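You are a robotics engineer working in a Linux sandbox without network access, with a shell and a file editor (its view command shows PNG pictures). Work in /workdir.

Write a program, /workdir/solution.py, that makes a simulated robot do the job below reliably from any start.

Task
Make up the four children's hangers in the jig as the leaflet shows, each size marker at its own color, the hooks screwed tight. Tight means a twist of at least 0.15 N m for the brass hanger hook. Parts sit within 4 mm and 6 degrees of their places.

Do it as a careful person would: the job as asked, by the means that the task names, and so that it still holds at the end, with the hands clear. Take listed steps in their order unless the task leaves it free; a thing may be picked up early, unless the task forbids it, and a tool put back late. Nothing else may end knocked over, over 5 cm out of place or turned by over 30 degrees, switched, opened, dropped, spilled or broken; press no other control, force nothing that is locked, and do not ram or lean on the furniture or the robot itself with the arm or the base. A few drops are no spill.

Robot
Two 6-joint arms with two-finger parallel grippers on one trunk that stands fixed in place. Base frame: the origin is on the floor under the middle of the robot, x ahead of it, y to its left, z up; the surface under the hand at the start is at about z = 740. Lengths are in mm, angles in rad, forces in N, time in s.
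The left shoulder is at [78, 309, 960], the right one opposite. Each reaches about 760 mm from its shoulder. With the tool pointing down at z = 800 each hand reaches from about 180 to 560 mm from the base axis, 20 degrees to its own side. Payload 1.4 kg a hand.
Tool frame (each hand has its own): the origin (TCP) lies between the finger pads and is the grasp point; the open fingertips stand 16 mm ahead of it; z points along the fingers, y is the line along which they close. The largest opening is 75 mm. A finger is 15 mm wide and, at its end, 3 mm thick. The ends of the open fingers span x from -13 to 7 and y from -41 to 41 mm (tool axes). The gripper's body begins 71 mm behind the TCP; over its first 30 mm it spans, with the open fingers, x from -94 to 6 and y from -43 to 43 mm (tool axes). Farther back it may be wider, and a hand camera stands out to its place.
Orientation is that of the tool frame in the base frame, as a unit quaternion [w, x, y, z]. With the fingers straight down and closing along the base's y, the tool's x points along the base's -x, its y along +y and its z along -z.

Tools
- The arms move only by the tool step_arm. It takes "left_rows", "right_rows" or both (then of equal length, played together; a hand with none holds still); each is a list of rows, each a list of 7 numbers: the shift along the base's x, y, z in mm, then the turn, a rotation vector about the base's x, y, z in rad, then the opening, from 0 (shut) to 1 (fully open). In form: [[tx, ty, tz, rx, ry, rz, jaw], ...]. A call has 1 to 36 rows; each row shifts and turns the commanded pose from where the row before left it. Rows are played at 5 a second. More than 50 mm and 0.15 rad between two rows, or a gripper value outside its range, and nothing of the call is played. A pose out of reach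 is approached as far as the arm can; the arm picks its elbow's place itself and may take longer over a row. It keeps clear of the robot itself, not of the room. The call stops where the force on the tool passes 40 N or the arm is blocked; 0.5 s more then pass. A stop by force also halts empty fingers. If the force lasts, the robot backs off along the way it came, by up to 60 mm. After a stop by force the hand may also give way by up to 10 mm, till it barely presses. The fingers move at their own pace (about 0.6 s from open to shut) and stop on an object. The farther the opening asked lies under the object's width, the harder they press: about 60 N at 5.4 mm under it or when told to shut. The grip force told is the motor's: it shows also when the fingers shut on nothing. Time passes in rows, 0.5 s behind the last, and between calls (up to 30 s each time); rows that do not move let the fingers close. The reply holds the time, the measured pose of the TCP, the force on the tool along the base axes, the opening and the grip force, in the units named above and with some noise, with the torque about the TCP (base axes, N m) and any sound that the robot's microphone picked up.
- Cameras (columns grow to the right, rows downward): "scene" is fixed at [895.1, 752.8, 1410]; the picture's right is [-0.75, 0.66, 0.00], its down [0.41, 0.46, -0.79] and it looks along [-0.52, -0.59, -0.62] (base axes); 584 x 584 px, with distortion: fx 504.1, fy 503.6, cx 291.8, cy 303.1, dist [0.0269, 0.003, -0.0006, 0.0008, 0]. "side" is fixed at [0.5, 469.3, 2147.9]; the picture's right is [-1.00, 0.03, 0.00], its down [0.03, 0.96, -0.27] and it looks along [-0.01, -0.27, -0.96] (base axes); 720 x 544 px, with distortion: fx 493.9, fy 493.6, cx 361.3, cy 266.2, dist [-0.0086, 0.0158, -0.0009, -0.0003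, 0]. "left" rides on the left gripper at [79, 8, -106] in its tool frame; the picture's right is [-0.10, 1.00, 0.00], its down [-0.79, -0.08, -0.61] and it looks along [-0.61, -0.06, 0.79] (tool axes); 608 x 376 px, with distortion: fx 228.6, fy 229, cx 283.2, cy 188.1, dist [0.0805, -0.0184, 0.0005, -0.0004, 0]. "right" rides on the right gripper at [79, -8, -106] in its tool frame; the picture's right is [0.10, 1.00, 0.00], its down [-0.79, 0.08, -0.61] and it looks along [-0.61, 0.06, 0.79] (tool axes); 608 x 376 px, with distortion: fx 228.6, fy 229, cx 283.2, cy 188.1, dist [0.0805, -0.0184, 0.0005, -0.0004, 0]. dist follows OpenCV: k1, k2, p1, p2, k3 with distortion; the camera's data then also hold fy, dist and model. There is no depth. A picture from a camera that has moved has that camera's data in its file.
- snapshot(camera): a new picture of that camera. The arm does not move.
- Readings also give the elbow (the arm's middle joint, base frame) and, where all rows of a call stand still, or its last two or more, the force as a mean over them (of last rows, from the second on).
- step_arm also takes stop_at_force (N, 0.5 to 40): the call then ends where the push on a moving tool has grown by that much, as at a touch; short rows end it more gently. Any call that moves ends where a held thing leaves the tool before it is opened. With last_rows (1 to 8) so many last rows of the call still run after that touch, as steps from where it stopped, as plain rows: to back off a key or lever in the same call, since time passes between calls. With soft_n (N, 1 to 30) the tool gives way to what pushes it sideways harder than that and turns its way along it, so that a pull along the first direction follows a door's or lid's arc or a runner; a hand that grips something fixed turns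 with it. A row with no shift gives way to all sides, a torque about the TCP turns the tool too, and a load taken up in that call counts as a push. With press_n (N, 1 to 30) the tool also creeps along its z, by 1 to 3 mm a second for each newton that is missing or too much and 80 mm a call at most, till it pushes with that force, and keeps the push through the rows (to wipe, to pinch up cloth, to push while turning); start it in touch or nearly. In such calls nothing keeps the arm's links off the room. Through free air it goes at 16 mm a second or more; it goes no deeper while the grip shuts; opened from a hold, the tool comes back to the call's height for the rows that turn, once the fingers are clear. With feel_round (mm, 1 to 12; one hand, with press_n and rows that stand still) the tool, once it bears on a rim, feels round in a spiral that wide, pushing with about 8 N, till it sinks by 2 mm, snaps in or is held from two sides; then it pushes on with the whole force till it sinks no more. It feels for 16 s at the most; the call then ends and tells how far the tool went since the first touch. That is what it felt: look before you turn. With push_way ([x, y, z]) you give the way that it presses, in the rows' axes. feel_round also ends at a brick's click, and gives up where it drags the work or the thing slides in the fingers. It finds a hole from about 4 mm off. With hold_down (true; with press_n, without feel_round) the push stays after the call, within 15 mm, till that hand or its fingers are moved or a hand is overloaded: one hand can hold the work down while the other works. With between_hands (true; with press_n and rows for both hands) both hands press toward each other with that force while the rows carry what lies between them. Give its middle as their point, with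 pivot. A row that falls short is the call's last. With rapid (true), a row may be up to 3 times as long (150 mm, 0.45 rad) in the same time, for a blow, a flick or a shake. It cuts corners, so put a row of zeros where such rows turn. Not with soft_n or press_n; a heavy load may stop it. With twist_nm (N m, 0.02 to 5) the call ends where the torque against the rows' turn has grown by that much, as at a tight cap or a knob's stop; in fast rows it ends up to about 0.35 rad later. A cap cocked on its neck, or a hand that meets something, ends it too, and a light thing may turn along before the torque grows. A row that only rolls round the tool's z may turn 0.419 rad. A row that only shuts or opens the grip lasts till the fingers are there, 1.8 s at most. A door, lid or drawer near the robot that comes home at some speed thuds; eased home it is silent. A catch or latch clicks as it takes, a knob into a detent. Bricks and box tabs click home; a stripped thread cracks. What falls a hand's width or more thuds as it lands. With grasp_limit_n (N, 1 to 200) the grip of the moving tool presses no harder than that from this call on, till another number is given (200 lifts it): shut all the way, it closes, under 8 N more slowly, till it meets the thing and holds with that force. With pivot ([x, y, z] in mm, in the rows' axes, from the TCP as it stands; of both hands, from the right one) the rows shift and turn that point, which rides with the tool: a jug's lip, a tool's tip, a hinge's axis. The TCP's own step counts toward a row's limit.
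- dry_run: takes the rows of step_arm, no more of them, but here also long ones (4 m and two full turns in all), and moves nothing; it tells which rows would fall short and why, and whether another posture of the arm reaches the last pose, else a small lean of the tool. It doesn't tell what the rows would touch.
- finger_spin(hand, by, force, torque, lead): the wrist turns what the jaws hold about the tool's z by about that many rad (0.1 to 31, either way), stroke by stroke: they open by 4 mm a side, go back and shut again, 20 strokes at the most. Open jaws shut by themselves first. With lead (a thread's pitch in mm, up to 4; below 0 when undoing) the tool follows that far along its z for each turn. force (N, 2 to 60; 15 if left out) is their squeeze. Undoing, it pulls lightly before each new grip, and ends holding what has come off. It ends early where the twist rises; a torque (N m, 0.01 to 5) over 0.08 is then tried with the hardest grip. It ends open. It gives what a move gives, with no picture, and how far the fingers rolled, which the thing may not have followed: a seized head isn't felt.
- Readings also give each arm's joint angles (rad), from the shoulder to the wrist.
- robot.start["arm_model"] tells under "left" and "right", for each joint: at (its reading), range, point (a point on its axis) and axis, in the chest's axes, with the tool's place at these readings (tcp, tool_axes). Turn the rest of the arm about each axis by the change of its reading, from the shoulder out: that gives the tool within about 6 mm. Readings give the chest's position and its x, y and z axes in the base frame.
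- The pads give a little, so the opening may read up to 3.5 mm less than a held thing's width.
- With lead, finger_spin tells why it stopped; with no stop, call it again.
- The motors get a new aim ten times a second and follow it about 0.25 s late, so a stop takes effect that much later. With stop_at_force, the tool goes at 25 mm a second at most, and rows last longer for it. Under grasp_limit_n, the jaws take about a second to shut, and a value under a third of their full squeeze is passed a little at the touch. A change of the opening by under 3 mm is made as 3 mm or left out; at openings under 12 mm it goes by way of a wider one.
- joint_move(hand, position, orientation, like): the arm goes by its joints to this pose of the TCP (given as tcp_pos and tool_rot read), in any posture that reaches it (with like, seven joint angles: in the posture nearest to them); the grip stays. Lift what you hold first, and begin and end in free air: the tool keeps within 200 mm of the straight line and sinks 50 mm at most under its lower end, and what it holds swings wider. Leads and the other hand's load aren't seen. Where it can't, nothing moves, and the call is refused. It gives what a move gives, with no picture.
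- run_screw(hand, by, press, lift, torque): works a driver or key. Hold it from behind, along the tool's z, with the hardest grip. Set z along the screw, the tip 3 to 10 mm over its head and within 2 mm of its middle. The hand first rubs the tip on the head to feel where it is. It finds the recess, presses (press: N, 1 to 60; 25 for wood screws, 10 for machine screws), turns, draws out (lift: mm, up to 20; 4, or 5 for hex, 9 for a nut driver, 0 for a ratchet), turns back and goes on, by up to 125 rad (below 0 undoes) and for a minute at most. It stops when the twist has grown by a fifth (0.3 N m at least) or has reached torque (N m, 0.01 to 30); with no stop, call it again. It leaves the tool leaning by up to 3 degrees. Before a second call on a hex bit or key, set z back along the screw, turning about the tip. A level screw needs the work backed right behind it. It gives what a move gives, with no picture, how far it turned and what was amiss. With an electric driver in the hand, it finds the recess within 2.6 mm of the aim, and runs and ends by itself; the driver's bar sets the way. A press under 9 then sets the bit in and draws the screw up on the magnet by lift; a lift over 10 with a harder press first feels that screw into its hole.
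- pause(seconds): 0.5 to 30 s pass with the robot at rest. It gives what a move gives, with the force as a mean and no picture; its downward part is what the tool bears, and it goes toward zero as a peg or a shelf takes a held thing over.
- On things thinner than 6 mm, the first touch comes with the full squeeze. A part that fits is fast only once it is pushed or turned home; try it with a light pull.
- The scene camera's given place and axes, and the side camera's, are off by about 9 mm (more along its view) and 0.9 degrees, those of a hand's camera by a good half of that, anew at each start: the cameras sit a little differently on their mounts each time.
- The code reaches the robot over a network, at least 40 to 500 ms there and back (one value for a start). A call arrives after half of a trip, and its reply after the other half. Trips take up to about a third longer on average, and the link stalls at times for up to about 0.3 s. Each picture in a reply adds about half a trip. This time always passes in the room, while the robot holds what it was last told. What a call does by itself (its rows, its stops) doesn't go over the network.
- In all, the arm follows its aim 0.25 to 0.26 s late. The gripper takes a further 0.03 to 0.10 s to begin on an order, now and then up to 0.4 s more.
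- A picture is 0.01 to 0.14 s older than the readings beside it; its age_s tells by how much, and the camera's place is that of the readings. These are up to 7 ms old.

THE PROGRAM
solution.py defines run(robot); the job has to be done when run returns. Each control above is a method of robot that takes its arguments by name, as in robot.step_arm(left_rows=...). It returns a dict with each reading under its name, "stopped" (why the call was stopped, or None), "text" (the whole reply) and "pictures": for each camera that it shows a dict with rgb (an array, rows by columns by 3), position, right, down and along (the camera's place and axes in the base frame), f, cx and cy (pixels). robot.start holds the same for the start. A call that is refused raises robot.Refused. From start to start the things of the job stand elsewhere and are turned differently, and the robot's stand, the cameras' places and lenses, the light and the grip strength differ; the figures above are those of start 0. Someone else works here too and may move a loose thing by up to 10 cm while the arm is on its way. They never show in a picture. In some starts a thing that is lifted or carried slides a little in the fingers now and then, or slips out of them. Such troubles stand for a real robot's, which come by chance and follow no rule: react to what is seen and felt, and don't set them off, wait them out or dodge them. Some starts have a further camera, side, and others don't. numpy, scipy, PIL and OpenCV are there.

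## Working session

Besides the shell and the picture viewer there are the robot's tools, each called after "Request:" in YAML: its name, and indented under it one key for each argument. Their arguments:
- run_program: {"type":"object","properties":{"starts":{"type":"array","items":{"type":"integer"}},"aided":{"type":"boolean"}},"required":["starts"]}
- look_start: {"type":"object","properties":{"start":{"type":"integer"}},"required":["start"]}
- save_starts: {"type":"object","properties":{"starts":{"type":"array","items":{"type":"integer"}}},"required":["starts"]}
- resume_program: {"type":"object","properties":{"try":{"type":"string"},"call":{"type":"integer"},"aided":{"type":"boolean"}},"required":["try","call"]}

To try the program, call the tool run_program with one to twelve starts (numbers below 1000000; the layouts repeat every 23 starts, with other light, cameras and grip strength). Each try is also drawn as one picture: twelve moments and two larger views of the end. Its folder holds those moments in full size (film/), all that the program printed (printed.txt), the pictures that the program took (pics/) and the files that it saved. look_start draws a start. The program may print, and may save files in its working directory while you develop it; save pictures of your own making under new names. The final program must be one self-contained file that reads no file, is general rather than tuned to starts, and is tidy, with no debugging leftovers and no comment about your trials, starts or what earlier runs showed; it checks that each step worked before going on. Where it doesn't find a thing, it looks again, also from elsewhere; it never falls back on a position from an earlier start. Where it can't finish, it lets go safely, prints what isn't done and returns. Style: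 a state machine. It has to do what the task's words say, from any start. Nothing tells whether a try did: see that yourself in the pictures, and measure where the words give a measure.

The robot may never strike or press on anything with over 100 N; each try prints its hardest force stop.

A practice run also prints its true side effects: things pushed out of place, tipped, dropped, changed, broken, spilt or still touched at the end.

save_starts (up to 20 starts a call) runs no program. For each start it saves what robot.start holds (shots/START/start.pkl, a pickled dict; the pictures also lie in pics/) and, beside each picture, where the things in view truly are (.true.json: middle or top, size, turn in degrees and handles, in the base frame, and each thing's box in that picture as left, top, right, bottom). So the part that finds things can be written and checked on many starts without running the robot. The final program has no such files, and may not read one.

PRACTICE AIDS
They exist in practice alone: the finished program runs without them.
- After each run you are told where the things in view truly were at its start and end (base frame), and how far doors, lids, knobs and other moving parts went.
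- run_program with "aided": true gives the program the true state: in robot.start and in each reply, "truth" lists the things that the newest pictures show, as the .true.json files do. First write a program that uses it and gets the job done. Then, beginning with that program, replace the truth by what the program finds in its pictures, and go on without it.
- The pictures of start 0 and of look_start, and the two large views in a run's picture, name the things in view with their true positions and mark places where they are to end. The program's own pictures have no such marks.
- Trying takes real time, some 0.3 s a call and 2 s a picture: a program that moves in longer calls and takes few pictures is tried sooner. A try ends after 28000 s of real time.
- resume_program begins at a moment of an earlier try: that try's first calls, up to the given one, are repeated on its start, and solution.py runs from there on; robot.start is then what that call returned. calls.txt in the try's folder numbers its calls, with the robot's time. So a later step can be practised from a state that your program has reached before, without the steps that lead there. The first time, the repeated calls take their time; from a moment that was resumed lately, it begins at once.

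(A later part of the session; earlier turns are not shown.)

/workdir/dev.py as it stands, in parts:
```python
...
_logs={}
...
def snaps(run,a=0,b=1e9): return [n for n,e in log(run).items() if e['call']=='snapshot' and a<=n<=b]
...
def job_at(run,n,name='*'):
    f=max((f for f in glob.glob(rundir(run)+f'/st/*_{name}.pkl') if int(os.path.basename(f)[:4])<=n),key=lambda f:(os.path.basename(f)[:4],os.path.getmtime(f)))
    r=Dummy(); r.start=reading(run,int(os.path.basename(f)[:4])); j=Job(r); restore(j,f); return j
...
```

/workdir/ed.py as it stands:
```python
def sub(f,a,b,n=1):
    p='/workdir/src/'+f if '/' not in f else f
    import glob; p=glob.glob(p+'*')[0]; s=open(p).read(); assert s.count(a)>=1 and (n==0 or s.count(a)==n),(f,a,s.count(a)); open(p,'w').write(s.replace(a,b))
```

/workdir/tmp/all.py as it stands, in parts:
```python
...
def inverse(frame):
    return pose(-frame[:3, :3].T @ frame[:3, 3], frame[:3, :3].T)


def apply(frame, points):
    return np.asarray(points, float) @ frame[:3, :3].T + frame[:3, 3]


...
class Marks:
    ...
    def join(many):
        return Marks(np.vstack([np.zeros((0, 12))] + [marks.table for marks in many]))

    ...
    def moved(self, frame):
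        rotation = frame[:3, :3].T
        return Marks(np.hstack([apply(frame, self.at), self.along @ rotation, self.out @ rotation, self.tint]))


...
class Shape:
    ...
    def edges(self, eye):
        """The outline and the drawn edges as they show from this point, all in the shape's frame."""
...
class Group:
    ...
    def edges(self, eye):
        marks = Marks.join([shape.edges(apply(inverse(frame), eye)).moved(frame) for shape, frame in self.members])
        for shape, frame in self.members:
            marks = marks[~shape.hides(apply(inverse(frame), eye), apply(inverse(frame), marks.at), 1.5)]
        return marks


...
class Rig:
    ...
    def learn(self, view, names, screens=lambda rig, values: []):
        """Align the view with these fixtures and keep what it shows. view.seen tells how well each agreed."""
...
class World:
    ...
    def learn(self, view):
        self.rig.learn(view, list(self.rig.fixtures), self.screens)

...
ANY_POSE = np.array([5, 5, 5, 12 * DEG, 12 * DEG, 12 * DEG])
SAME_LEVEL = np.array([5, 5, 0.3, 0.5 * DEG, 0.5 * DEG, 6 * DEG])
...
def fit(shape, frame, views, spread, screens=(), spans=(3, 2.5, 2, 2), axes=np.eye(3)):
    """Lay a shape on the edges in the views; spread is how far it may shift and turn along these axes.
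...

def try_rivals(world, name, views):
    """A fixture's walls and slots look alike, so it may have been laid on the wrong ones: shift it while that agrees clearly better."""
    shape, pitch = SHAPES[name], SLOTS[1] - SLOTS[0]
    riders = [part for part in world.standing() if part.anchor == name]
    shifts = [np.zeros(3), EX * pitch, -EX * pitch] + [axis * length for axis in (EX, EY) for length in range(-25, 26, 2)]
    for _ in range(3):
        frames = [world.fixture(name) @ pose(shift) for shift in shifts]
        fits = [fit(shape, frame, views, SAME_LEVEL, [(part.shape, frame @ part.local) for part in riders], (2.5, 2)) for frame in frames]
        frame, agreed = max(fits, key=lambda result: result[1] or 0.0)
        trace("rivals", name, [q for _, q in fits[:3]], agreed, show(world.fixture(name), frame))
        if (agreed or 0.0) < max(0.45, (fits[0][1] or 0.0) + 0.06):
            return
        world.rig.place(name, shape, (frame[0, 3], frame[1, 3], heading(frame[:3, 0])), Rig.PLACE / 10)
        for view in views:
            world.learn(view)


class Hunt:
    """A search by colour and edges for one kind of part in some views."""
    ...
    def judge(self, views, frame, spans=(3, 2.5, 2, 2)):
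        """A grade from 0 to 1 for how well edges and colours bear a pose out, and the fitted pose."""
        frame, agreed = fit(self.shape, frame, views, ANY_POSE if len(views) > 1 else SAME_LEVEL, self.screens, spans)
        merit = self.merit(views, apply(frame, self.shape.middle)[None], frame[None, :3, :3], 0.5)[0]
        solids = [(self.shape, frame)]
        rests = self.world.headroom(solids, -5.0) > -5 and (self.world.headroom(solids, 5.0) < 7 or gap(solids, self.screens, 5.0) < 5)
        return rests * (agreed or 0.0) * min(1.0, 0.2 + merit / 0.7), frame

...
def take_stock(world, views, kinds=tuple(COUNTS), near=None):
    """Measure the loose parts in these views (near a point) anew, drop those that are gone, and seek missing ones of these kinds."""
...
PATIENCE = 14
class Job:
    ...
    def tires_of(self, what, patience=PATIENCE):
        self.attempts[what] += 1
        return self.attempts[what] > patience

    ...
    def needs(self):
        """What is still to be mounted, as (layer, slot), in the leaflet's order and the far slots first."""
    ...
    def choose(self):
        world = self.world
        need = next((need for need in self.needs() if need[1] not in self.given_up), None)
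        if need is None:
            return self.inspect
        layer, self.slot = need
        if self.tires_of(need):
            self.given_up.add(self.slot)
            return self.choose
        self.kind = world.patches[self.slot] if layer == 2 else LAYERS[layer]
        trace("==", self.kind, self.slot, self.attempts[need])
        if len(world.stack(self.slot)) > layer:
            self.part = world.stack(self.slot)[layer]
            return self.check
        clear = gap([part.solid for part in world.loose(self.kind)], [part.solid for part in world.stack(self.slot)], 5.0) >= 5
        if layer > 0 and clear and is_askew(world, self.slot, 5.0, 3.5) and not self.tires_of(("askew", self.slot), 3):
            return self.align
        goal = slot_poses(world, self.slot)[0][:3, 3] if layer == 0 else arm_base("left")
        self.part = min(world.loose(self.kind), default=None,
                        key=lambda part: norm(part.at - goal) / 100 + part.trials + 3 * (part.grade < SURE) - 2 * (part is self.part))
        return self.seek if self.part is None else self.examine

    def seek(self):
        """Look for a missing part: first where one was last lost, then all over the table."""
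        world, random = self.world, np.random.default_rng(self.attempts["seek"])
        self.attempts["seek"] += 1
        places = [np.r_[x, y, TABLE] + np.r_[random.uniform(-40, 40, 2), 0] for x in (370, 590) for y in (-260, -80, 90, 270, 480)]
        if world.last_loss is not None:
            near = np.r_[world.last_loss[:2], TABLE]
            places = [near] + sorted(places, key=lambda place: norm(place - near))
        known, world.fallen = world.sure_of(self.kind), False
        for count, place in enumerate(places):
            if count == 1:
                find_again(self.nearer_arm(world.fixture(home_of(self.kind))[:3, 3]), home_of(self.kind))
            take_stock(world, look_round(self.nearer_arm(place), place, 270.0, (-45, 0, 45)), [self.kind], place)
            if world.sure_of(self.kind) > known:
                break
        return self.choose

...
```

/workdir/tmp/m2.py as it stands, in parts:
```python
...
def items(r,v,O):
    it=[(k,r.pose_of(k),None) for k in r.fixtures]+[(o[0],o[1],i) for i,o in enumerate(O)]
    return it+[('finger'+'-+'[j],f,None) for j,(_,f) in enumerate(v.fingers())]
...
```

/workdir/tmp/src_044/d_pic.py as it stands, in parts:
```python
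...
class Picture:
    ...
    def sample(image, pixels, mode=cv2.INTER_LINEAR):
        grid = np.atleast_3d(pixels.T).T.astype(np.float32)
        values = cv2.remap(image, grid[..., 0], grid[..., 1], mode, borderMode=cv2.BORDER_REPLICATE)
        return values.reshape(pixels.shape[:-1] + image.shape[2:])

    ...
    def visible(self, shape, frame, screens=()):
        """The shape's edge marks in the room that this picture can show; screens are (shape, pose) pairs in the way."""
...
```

View /workdir/tmp/m.png

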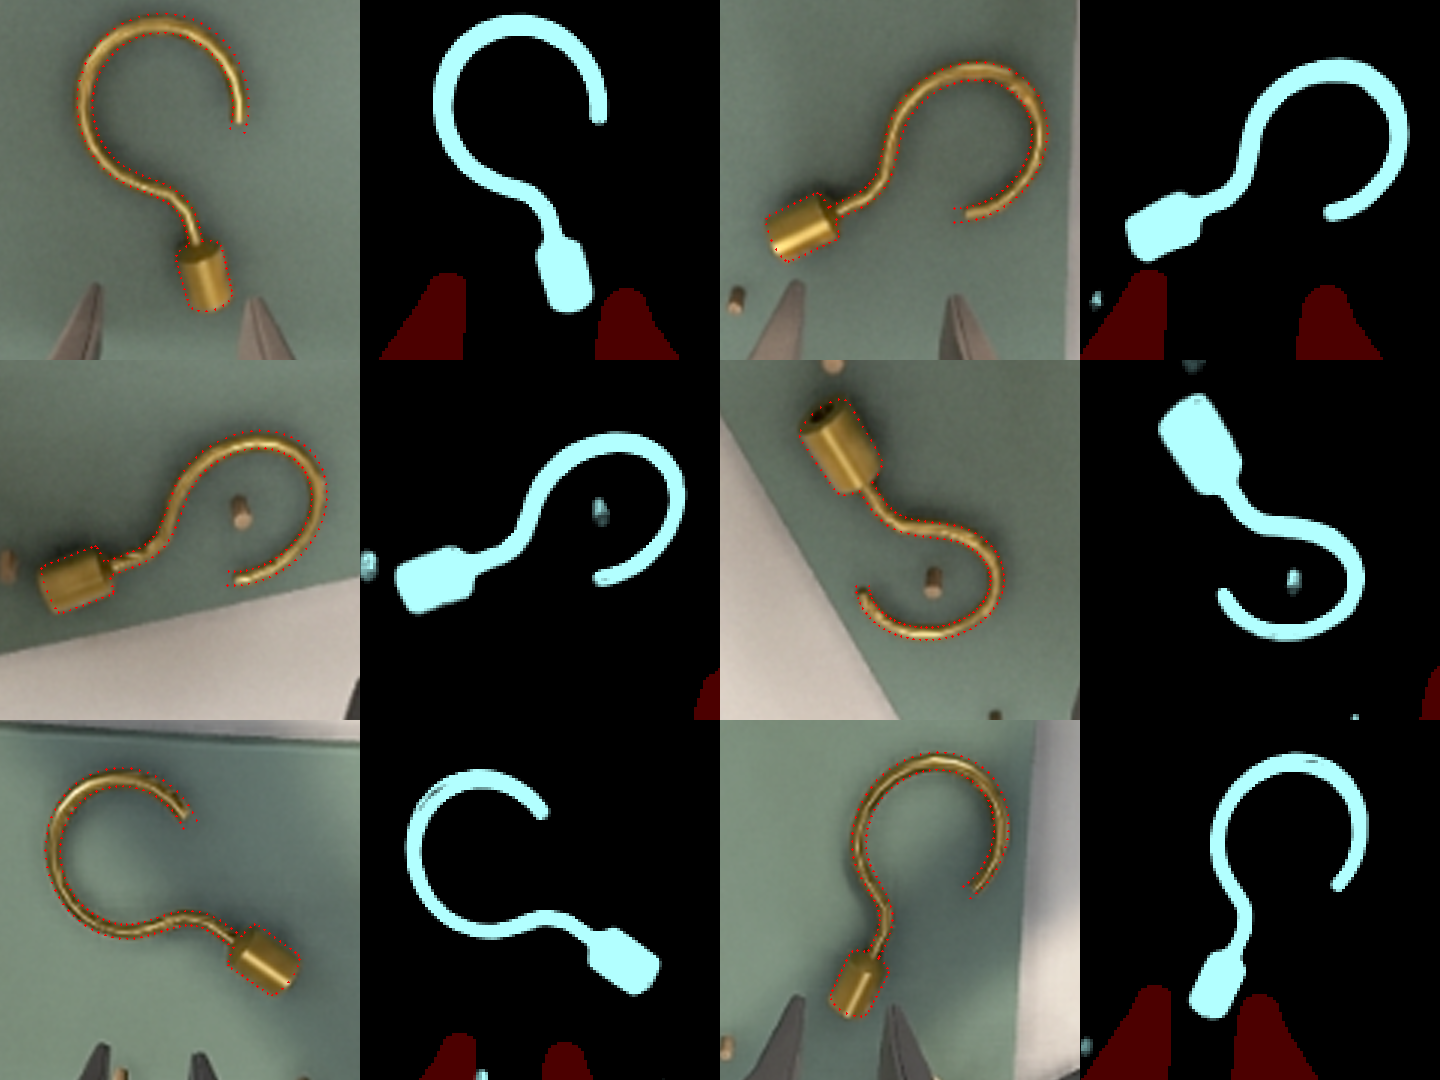

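```bash
cd /workdir && grep -n "def normals" -A10 src/d_pic.py; grep -n "def sample" -A8 src/d_pic.py; grep -n "def visible" -A16 src/d_pic.py; grep -n "def hook_shape" -A14 src/c_models.py; cat > tmp/e4.py <<'E'
from ed import sub
sub('h_p','''def try_rivals(''','''def outline_match(shape, frame, maps, screens):
    """The share of a shape's outline with its colour just inside and none just outside; maps tell that colour for each view.

    This bears a hook out where the gleam on its wire blurs the edges."""
    hits = [np.zeros(20)]
    for view, likeness in maps.items():
        marks = view.visible(shape, frame, screens)
        if len(marks) >= 8:
            pixels, normals = view.normals(marks.moved(inverse(view.camera)))
            hits.append(view.sample(likeness, pixels - 1.2 * normals) - view.sample(likeness, pixels + 2.5 * normals) > 0.5)
    return float(np.concatenate(hits).mean())


def try_rivals(''')
sub('h_p','''        solids = [(self.shape, frame)]
        rests =''','''        if self.kind == "hook":
            agreed = max(agreed or 0.0, outline_match(self.shape, frame, {view: self.maps[view] for view in views}, self.screens) ** 2)
        solids = [(self.shape, frame)]
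        rests =''')
sub('m_','''        if need is None:
            return self.inspect
''','''        if need is None:
            return self.try_afresh if self.given_up and not self.tires_of("afresh", 1) else self.inspect
''')
sub('m_','''    def seek(self):
''','''    def try_afresh(self):
        """With the other parts out of the way, the hangers that were given up get another round."""
        for need in self.needs():
            self.attempts[need] = PATIENCE // 3
        self.given_up.clear()
        return self.choose

    def seek(self):
''')
E
PYTHONPATH=. python3 tmp/e4.py; python3 -c "exec(open('tmp/r191b.py').read())" | cut -c1-100; cat > tmp/r191c.py <<'E'
exec(open('/workdir/dev.py').read())
def trace(*a): pass
_j=Hunt.judge; REC=[]
def judge(self,views,frame,spans=(3,2.5,2,2)):
    g,f=_j(self,views,frame,spans)
    if self.kind=='hook': REC.append((g,fit(self.shape,frame,views,ANY_POSE if len(views)>1 else SAME_LEVEL,self.screens,spans)[1] or 0,outline_match(self.shape,f,{v:self.maps[v] for v in views},self.screens),apply(f,self.shape.middle)))
    return g,f
Hunt.judge=judge
for run in sorted(glob.glob('runs/039*')+glob.glob('runs/031*'))[K::2]:
    run=os.path.basename(run); kind=None; ns=[]; a=None
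    for l in open(f'runs/{run}/trace.txt'):
        if '==' in l: kind=l.split()[2]
        if 'STATE' in l:
            if a is not None: ns.append((a,int(l.split()[0]))); a=None
            if 'STATE examine' in l and kind=='hook': a=int(l.split()[0])
    row=[]
    for a,b in ns[:5]:
        try: j=job_at(run,a,'examine'); w=j.world; vs=[view(run,n) for n in snaps(run,a+1,b)]
        except Exception as e: continue
        for v in vs: w.learn(v)
        REC.clear(); take_stock(w,vs,['hook'],j.part.at)
        row.append(' '.join('%d/%d'%(100*e,100*o*o) for g,e,o,p in REC))
    print(run,' | '.join(row),flush=True); _logs.clear()
E
(timeout 200 python3 -c "K=0;exec(open('tmp/r191c.py').read())" > tmp/o0.txt 2>&1 &  timeout 200 python3 -c "K=1;exec(open('tmp/r191c.py').read())" > tmp/o1.txt 2>&1; wait); cat tmp/o0.txt tmp/o1.txt | cut -c1-260
```

```text
87:    def normals(self, marks):
88-        """Pixels of marks given in the camera's frame, and the outward normals of their edges there."""
89-        pixels = self.pixels(marks.at)
90-        along = unit(self.pixels(marks.at + 0.3 * marks.along) - pixels)
91-        normals = np.c_[-along[:, 1], along[:, 0]]
92-        outward = ((self.pixels(marks.at + 0.3 * marks.out) - pixels) * normals).sum(1)
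93-        return pixels, normals * np.where(outward < 0, -1, 1)[:, None]
94-
95-    def find_edges(self, marks, span):
96-        """Seek each mark's edge within span pixels. Gives the edge's pixels, its normals and a weight from 0 to 1."""
97-        pixels, normals = self.normals(marks)
67:    def sample(image, pixels, mode=cv2.INTER_LINEAR):
68-        grid = np.atleast_3d(pixels.T).T.astype(np.float32)
69-        values = cv2.remap(image, grid[..., 0], grid[..., 1], mode, borderMode=cv2.BORDER_REPLICATE)
70-        return values.reshape(pixels.shape[:-1] + image.shape[2:])
71-
72-    def cover(self, shape, relative, grow=0):
73-        """The pixels that a shape takes up; relative is its pose in the camera's frame."""
74-        mask = np.zeros((self.height, self.width), np.uint8)
75-        for piece in shape.pieces:
115:    def visible(self, shape, frame, screens=()):
116-        """The shape's edge marks in the room that this picture can show; screens are (shape, pose) pairs in the way."""
117-        marks = shape.edges(apply(inverse(frame), self.eye)).moved(frame)
118-        marks = marks[self.locate(marks.at)[1]]
119-        for other, place in screens:
120-            back = inverse(place)
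121-            marks = marks[~other.hides(apply(back, self.eye), apply(back, marks.at), 2.0)]
122-        return marks
123-
124-    def match(self, marks, span):
125-        """Marks in the room against the picture's edges: errors in pixels, their slopes per mm, and weights."""
126-        local = marks.moved(inverse(self.camera))
127-        found, normals, weights = self.find_edges(local, span)
128-        pixels = self.pixels(local.at)
129-        slopes = [((self.pixels(local.at + 0.01 * axis) - pixels) * normals).sum(1) / 0.01 for axis in self.camera[:3, :3]]
130-        errors = ((pixels - found) * normals).sum(1)
131-        return errors, np.stack(slopes, 1), weights / (1 + (errors / (0.3 * span + 0.1)) ** 2) ** 2
82:def hook_shape():
83-    """The nut's foot is at the origin, the loop stands in the x-z plane and is open toward +x."""
84-    knots = [(0, 0, NUT_HEIGHT), (0, 0, 20.6), (0, 0, 25.2), (-1.35, 0, 31.7)] + [loop_point(a) for a in np.linspace(215, -34, 12) * DEG]
85-    path = np.array(splev(np.linspace(0, 1, 64), splprep(np.array(knots).T, s=0)[0])).T
86-    return Shape([lathe([(NUT_RADIUS, 0), (NUT_RADIUS, NUT_HEIGHT)], "brass", 2, 16), Wire(path, WIRE, "brass")])
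87-
88-
89-def solid_finger(side):
90-    sections = [(16, 4, -5, 3), (11, 7.5, -10, 3.2), (0, 7.5, -19, 6.2), (-28, 8, -50, 12), (-50, 8, -92, 26), (-71, 8, -94, 26)]
91-    rings = [[(x, y * side, z) for x in (front, back) for y in (0, outer)] for z, front, back, outer in sections]
92-    return Shape([Piece(a + b, None) for a, b in zip(rings, rings[1:])])
93-
94-
95-def solid_hand(hand):
96-    """The gripper's body, the wrist, and the camera on its bracket."""
044_start191 {'left': array([ 0.1, -0.1], dtype=float32), 'right': array([ 0.1, -0.1], dtype=float32
0.87 [437.6 -51. 752.2] agreed 0.33 merit 0.87 0.55 -0.17 2
0.99 [436.5 -51. 752.1] agreed 0.37 merit 0.98 0.81 -0.09 2
0.87 [436.9 -51.2 752.5] agreed 0.36 merit 0.87 0.56 0.03 2
0.99 [436.1 -51.2 752.5] agreed 0.32 merit 0.98 0.82 -0.16 2
044_start191 {'left': array([ 0.1, -0.1], dtype=float32), 'right': array([ 0.1, -0.1], dtype=float32
0.87 [ 569.3 -102.4 752.2] agreed 0.51 merit 0.87 0.56 0.04 2
0.99 [ 569.4 -101.8 751.4] agreed 0.50 merit 0.99 0.83 -0.60 2
0.87 [ 569.3 -102. 752.5] agreed 0.47 merit 0.87 0.57 0.07 2
0.99 [ 569.1 -101. 752.2] agreed 0.49 merit 0.99 0.83 -0.27 2
044_start204 {'left': array([ 0.1, -0.1], dtype=float32), 'right': array([ 0. , -0.1], dtype=float32
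0.87 [380.6 -45.4 752.5] agreed 0.53 merit 0.87 0.58 -0.70 2
0.97 [380.3 -45.6 752. ] agreed 0.64 merit 0.97 0.82 -0.86 2
0.87 [380.9 -45.3 752.3] agreed 0.52 merit 0.87 0.56 -0.73 2
0.98 [380.1 -45.9 752.1] agreed 0.65 merit 0.98 0.82 -0.86 2
031_start46 
031_start53 
031_start57 
031_start60 
031_start62 
031_start64 
039_start161 91/74 90/77 | 84/74 | 88/70 66/73 | 86/73 | 81/73 59/82
039_start169 54/81 39/66 | 56/59 | 72/56 33/3 37/5 24/4 19/4 16/0 23/2 20/3 17/8 27/5 31/6 32/10 16/6 20/1 17/2 18/2 22/5 17/3 12/0 14/3 18/2 | 7/0 73/48 88/73 | 88/74
039_start179 89/76 88/74 | 90/57 89/74 | 85/65 87/64 | 86/70 | 90/67
039_start183 53/79 57/12 40/12 | 83/71 55/73 | 75/81 35/5 | 65/82 | 71/63
031_start48 
031_start54 
031_start58 
031_start61 
031_start63 
031_start66 
039_start162 85/84 | 14/4 84/72 | 82/68 | 85/67 | 50/79 79/73
039_start172 70/40 68/72 34/9 32/9 25/25 30/14 | 88/78 | 70/81 32/20 25/3 17/1 16/0 19/0 | 64/66 67/73 | 58/82
039_start180 87/70 64/78 77/73 22/11 32/6 25/12 38/18 26/10 | 46/25 | 85/57 41/79 | 89/44 | 83/82 48/5 17/5 19/6 20/6 22/17 16/6 41/12 40/17 16/2 26/1
039_start192 75/82 71/70 | 73/67 72/70 | 80/77 | 23/15 53/57 64/82 | 65/80
```

```bash
cd /workdir && cat build.sh && ./build.sh final && cp solution.py tmp/final_045.py && rm -rf tmp/src_045 && cp -r src tmp/src_045 && grep -n "trace" solution.py | head; python3 -c "import ast;ast.parse(open('solution.py').read());print('ok')"; wc solution.py; diff tmp/final_044.py solution.py; python3 -m pyflakes solution.py 2>&1 | head
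```

```text
#!/bin/bash
# build.sh final          -> solution.py without any debugging
# build.sh ['python line'] -> development build, with the line appended
cd /workdir
if [ "$1" = final ]; then cat src/*.py | grep -v '^ *trace(' > solution.py; else (cat src/*.py exp/rec.py; echo "$1") > solution.py; fi
python3 -m py_compile solution.py
ok
  3092  19670 156009 solution.py
1429a1430,1442
> def outline_match(shape, frame, maps, screens):
>     """The share of a shape's outline with its colour just inside and none just outside; maps tell that colour for each view.
> 
>     This bears a hook out where the gleam on its wire blurs the edges."""
>     hits = [np.zeros(20)]
>     for view, likeness in maps.items():
>         marks = view.visible(shape, frame, screens)
>         if len(marks) >= 8:
>             pixels, normals = view.normals(marks.moved(inverse(view.camera)))
>             hits.append(view.sample(likeness, pixels - 1.2 * normals) - view.sample(likeness, pixels + 2.5 * normals) > 0.5)
>     return float(np.concatenate(hits).mean())
> 
> 
1523a1537,1538
>         if self.kind == "hook":
>             agreed = max(agreed or 0.0, outline_match(self.shape, frame, {view: self.maps[view] for view in views}, self.screens) ** 2)
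2864c2879
<             return self.inspect
---
>             return self.try_afresh if self.given_up and not self.tires_of("afresh", 1) else self.inspect
2879a2895,2901
> 
>     def try_afresh(self):
>         """With the other parts out of the way, the hangers that were given up get another round."""
>         for need in self.needs():
>             self.attempts[need] = PATIENCE // 3
>         self.given_up.clear()
>         return self.choose
python3.13: No module named pyflakes
```

```bash
cd /workdir && sed -n 2780,3092p solution.py
```

```text
        self.kind = self.slot = self.part = None
        self.attempts, self.given_up, self.inspected = collections.Counter(), set(), set()

    def run(self, state):
        while state:
            try:
                state = state()
            except Exception as setback:
                print("Setback: %s." % setback)
                self.attempts["setbacks"] += 1
                if self.attempts["setbacks"] > 6 * PATIENCE:
                    self.resume = self.finish
                state = self.recover if self.attempts["setbacks"] < 7 * PATIENCE else None

    def tires_of(self, what, patience=PATIENCE):
        self.attempts[what] += 1
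        return self.attempts[what] > patience

    def nearer_arm(self, point):
        return self.left if point[1] > 40 else self.right

    def survey(self):
        """Look the table over with both hand cameras, calibrate the arms on the fixtures, and find the parts."""
        if self.tires_of("survey", 3):
            return self.finish
        shift = 25 * (self.attempts["survey"] - 1)
        own, views = [], {hand: [] for hand in HANDS}
        for arm in (self.left, self.right):
            arm.jaws(WIDEST)
            sights = [((420, y), 330, (0, 0, 0)) for y in OVERVIEW[arm.hand]] + [((460, y), 290, angles) for y, *angles in TOUR[arm.hand]]
            for (x, y), distance, angles in sights:
                tool = arm.vantage(np.array([x + shift, y, TABLE]), distance + shift, *np.array(angles) * DEG)
                if tool is not None:
                    if arm.jaw > 0:
                        own.append(arm.look())
                    arm.travel(tool)
                    if arm.jaw > 0:
                        own.append(arm.look())
                        arm.shut(20)
                    views[arm.hand].append(arm.look())
            arm.park()
        self.take_in(own, views)
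        self.left.margin = self.right.margin = 0.06
        self.resume = self.place_jig
        return self.place_jig

    def take_in(self, own, views):
        """Learn from the survey's views, of the hands' own fingers and of the table."""
        world, every = self.world, views["left"] + views["right"]
        for view in own:
            world.rig.learn(view, ["fingers"])
        for name, (hand, within) in FIXTURES.items():
            groups = views[hand][:3], views[hand][3:]
            if name not in world.rig.fixtures and not any(find_fixture(world, name, group, within) for group in groups):
                raise Setback("the %s is not to be seen" % name)
        for view in every:
            world.learn(view)
        world.white = {hand: table_hue(views[hand]) for hand in HANDS}
        world.rig.refresh(every)
        if not read_patches(world, every):
            raise Setback("the colour patches are not to be seen")
        try_rivals(world, "jig", views["left"][::2])
        for view in own:
            world.rig.learn(view, ["fingers"])
        for view in every:
            world.learn(view)
        world.rig.refresh(every)
        for y in RACK_SLOTS:
            world.add("body", "rack", world.fixture("rack") @ pose((0, y, PLATE)))
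        take_stock(world, [view for view in every if min(view.seen.values(), default=0) > 0.4])
        world.mark_bounds(every)

    def place_jig(self):
        if self.attempts["jig"] and not find_again(self.left, "jig") and not self.tires_of("jig unseen", 2):
            raise Setback("the jig is not to be seen")
        goal = better_jig_place(self.world)
        if goal is None or self.tires_of("jig", 5):
            self.resume = self.choose
            return self.choose
        grip = jig_grip(self.left, goal)
        if grip is None:
            raise Setback("the jig cannot be reached")
        slide_jig(self.left, grip, goal)
        return self.place_jig

    def needs(self):
        """What is still to be mounted, as (layer, slot), in the leaflet's order and the far slots first."""
        world = self.world
        for layer in range(len(LAYERS)):
            origin = world.fixture("rack")[:3, 3] if layer == 0 else arm_base("left")
            for slot in sorted(range(len(SLOTS)), key=lambda k: -norm(slot_poses(world, k)[0][:3, 3] - origin)):
                stack = world.stack(slot)
                if len(stack) <= layer or not stack[layer].done:
                    yield layer, slot

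    def choose(self):
        world = self.world
        need = next((need for need in self.needs() if need[1] not in self.given_up), None)
        if need is None:
            return self.try_afresh if self.given_up and not self.tires_of("afresh", 1) else self.inspect
        layer, self.slot = need
        if self.tires_of(need):
            self.given_up.add(self.slot)
            return self.choose
        self.kind = world.patches[self.slot] if layer == 2 else LAYERS[layer]
        if len(world.stack(self.slot)) > layer:
            self.part = world.stack(self.slot)[layer]
            return self.check
        clear = gap([part.solid for part in world.loose(self.kind)], [part.solid for part in world.stack(self.slot)], 5.0) >= 5
        if layer > 0 and clear and is_askew(world, self.slot, 5.0, 3.5) and not self.tires_of(("askew", self.slot), 3):
            return self.align
        goal = slot_poses(world, self.slot)[0][:3, 3] if layer == 0 else arm_base("left")
        self.part = min(world.loose(self.kind), default=None,
                        key=lambda part: norm(part.at - goal) / 100 + part.trials + 3 * (part.grade < SURE) - 2 * (part is self.part))
        return self.seek if self.part is None else self.examine

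    def try_afresh(self):
        """With the other parts out of the way, the hangers that were given up get another round."""
        for need in self.needs():
            self.attempts[need] = PATIENCE // 3
        self.given_up.clear()
        return self.choose

    def seek(self):
        """Look for a missing part: first where one was last lost, then all over the table."""
        world, random = self.world, np.random.default_rng(self.attempts["seek"])
        self.attempts["seek"] += 1
        places = [np.r_[x, y, TABLE] + np.r_[random.uniform(-40, 40, 2), 0] for x in (370, 590) for y in (-260, -80, 90, 270, 480)]
        if world.last_loss is not None:
            near = np.r_[world.last_loss[:2], TABLE]
            places = [near] + sorted(places, key=lambda place: norm(place - near))
        known, world.fallen = world.sure_of(self.kind), False
        for count, place in enumerate(places):
            if count == 1:
                find_again(self.nearer_arm(world.fixture(home_of(self.kind))[:3, 3]), home_of(self.kind))
            take_stock(world, look_round(self.nearer_arm(place), place, 270.0, (-45, 0, 45)), [self.kind], place)
            if world.sure_of(self.kind) > known:
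                break
        return self.choose

    def examine(self):
        """Measure the chosen part. A marker's top is told by its print, and is to end on top unless turning it over fails."""
        world, part = self.world, self.part
        arm = self.left if upright(part) and norm((part.at - arm_base("left"))[:2]) < 530 else self.nearer_arm(part.at)
        views = look_round(arm, part.at)
        take_stock(world, views, [part.kind], part.at)
        if part not in world.parts:
            return self.choose
        if part.kind in COLOURS:
            part.put(at_rest(world, part.kind, part.pose))
            part.inverted = is_upside_down(arm, part, views)
            if part.inverted and not self.tires_of(("turn over", part.kind), 5):
                part.put(part.pose @ TURNED_OVER)
        return self.fetch

    def fetch(self):
        """Get the part into the left hand as it is to be mounted, or else bring it a step nearer to that."""
        part, slot, left, right = self.part, self.slot, self.left, self.right
        if upright(part):
            grip = best_grip(left, part, mounting_grips(part.kind), lambda g: mounting_pose(left, part.kind, g.hold, slot) is not None)
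            if grip:
                pick(left, part, grip)
                return self.mount
        grip = best_grip(right, part, offering_grips(part.kind), lambda g: meeting(right, left, part.kind, g.hold, slot) is not None)
        if grip:
            pick(right, part, grip)
            return self.pass_on
        if carry(part, self.nearer_arm(part.at)):
            part.trials += self.tires_of(("carry", self.kind, slot), 1)
            return self.choose
        return self.make_room

    def make_room(self):
        """The part cannot be taken where it is: draw it nearer, carry a neighbour off, or shove it clear."""
        part, arm = self.part, self.nearer_arm(self.part.at)
        others = [(gap([other.solid], [part.solid], 45.0), other) for other in self.world.loose() if other is not part and other.kind != "body"]
        neighbours = [other for room, other in sorted(others, key=lambda pair: pair[0]) if room < 45]
        if part.kind == "hook" and rake(arm, part) or any(carry(other, arm) for other in neighbours):
            return self.choose
        if part.kind in DISCS and any(shove(hand, part) for hand in either_arm(arm)):
            return self.choose
        raise Setback("there is no way to take the %s" % part.kind)

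    def pass_on(self):
        plan = meeting(self.right, self.left, self.kind, self.right.hold, self.slot)
        if plan is None:
            raise Setback("the %s cannot be passed on as it is held" % self.kind)
        hand_over(self.right, self.left, *plan)
        return self.mount

    def mount(self):
        self.left.make_way(slot_poses(self.world, self.slot)[0][:3, 3])
        {"body": seat_body, "hook": start_hook}.get(self.kind, thread_disc)(self.left, self.slot)
        self.part.grade = 1.0
        return self.screw if self.kind == "hook" else self.check

    def screw(self):
        screw_hook(self.left, self.slot)
        return self.check

    def check(self):
        """Look at the part just mounted. One that is not home counts as loose again; a hook is screwed on."""
        world, part, slot = self.world, self.part, self.slot
        views = look_at_hanger(self.left, slot, (-55, 0, 55) if part.kind in ("body", "hook") else (-45, 45))
        if part.kind == "body":
            seen = measure_hanger(world, slot, views) > 0.35
            part.done = seen and (len(world.stack(slot)) > 1 or not is_askew(world, slot, 2.5 + 0.4 * part.trials, 4.0))
        else:
            measure_on_stud(world, part, views)
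            measure_hanger(world, slot, views, IN_SLOT / 2)
            height = measure_on_stud(world, part, views)
            seen = height is not None
            part.done = seen and height < 2.5 and (part.twist > TWIST or part.kind != "hook")
        if not seen and not self.tires_of(("unseen", part.kind, slot), 1):
            find_again(self.left, "jig")
            return self.check
        if not seen:
            for gone in world.stack(slot)[world.stack(slot).index(part):]:
                world.lose(gone)
            return self.seek
        if not part.done and part.kind == "hook":
            return self.screw
        if not part.done:
            part.slot, part.trials = None, part.trials + 1
        return self.choose

    def align(self):
        self.part = None
        if not any(straighten(arm, self.slot) for arm in (self.left, self.right)):
            raise Setback("the hanger cannot be reached")
        measure_hanger(self.world, self.slot, look_at_hanger(self.left, self.slot))
        return self.choose

    def inspect(self):
        """Look at each finished hanger once more, and have one straightened that has shifted in its slot."""
        world = self.world
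        for self.slot in set(range(len(SLOTS))) - self.given_up - self.inspected:
            if measure_hanger(world, self.slot, look_at_hanger(self.left, self.slot)) < 0.35:
                world.stack(self.slot)[0].done = False
                return self.choose
            if is_askew(world, self.slot, 2.2, 3.0) and not self.tires_of(("inspect", self.slot), 3):
                return self.align
            self.inspected.add(self.slot)
        return self.put_jig_back

    def jig_is_out(self):
        return self.world.jig_home is not None and displacement(self.world.fixture("jig"), self.world.jig_home) > 1

    def put_jig_back(self):
        """Slide the jig back to where it stood; the hangers are then looked over again."""
        if not self.jig_is_out() or self.tires_of("jig back", 8):
            return self.finish
        for goal, arm in ((goal, arm) for goal in ways_back(self.world) for arm in (self.left, self.right)):
            grip = jig_grip(arm, goal)
            if grip is not None:
                self.part = None
                self.inspected.clear()
                find_again(arm, "jig")
                slide_jig(arm, grip, goal)
                find_again(self.left, "jig")
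                return self.inspect
        return self.finish

    def free_hands(self):
        """Put down what is held, open what is shut on something, and lift the hands."""
        for arm in sorted((self.right, self.left), key=lambda arm: arm.held is not None):
            if arm.held and not self.tires_of(("put down", self.attempts["setbacks"] // 3), 2):
                back_off(arm, 25.0)
                set_down(arm)
            if arm.held:
                put_down_anyhow(arm)
            if arm.jaw == 0:
                arm.jaws(arm.opening + 16)
            if arm.tool[2, 3] < TABLE + 130 or arm.clearance(arm.tool, self.world.solids(), enough=25.0) < 25:
                back_off(arm, max(HOVER, TABLE + 135 - arm.tool[2, 3]))

    def recover(self):
        if self.part:
            self.part.trials += 1
        self.free_hands()
        if self.resume != self.choose:
            return self.resume
        find_again(self.left, "jig")
        return self.seek if self.world.fallen else self.choose

    def finish(self):
        self.resume = self.finish
        self.free_hands()
        self.right.park()
        self.left.park()

    def report(self):
        if not self.world.patches:
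            return print("Not done: the jig, the rack and the mat were not all found, so nothing was mounted.")
        for layer, slot in self.needs():
            print("Not done: the %s at the %s patch." % (LAYERS[layer], self.world.patches[slot]))
        crooked = [slot for slot in self.inspected if is_askew(self.world, slot, 4.0, 6.0)]
        for slot in crooked:
            print("Not done: the hanger at the %s patch does not sit straight." % self.world.patches[slot])
        inverted = [part for part in self.world.mounted() if part.inverted]
        for part in inverted:
            print("Not done: the %s size marker is upside down." % part.kind)
        if self.jig_is_out():
            print("Not done: the jig is not back where it stood.")
        if not any(self.needs()) and not crooked and not inverted:
            twists = ", ".join("%.2f" % self.world.stack(slot)[-1].twist for slot in range(len(SLOTS)))
            print("All four hangers are made up; their hooks are tight at %s N m." % twists)


def run(robot):
    job = Job(robot)
    job.run(job.survey)
    job.report()
```

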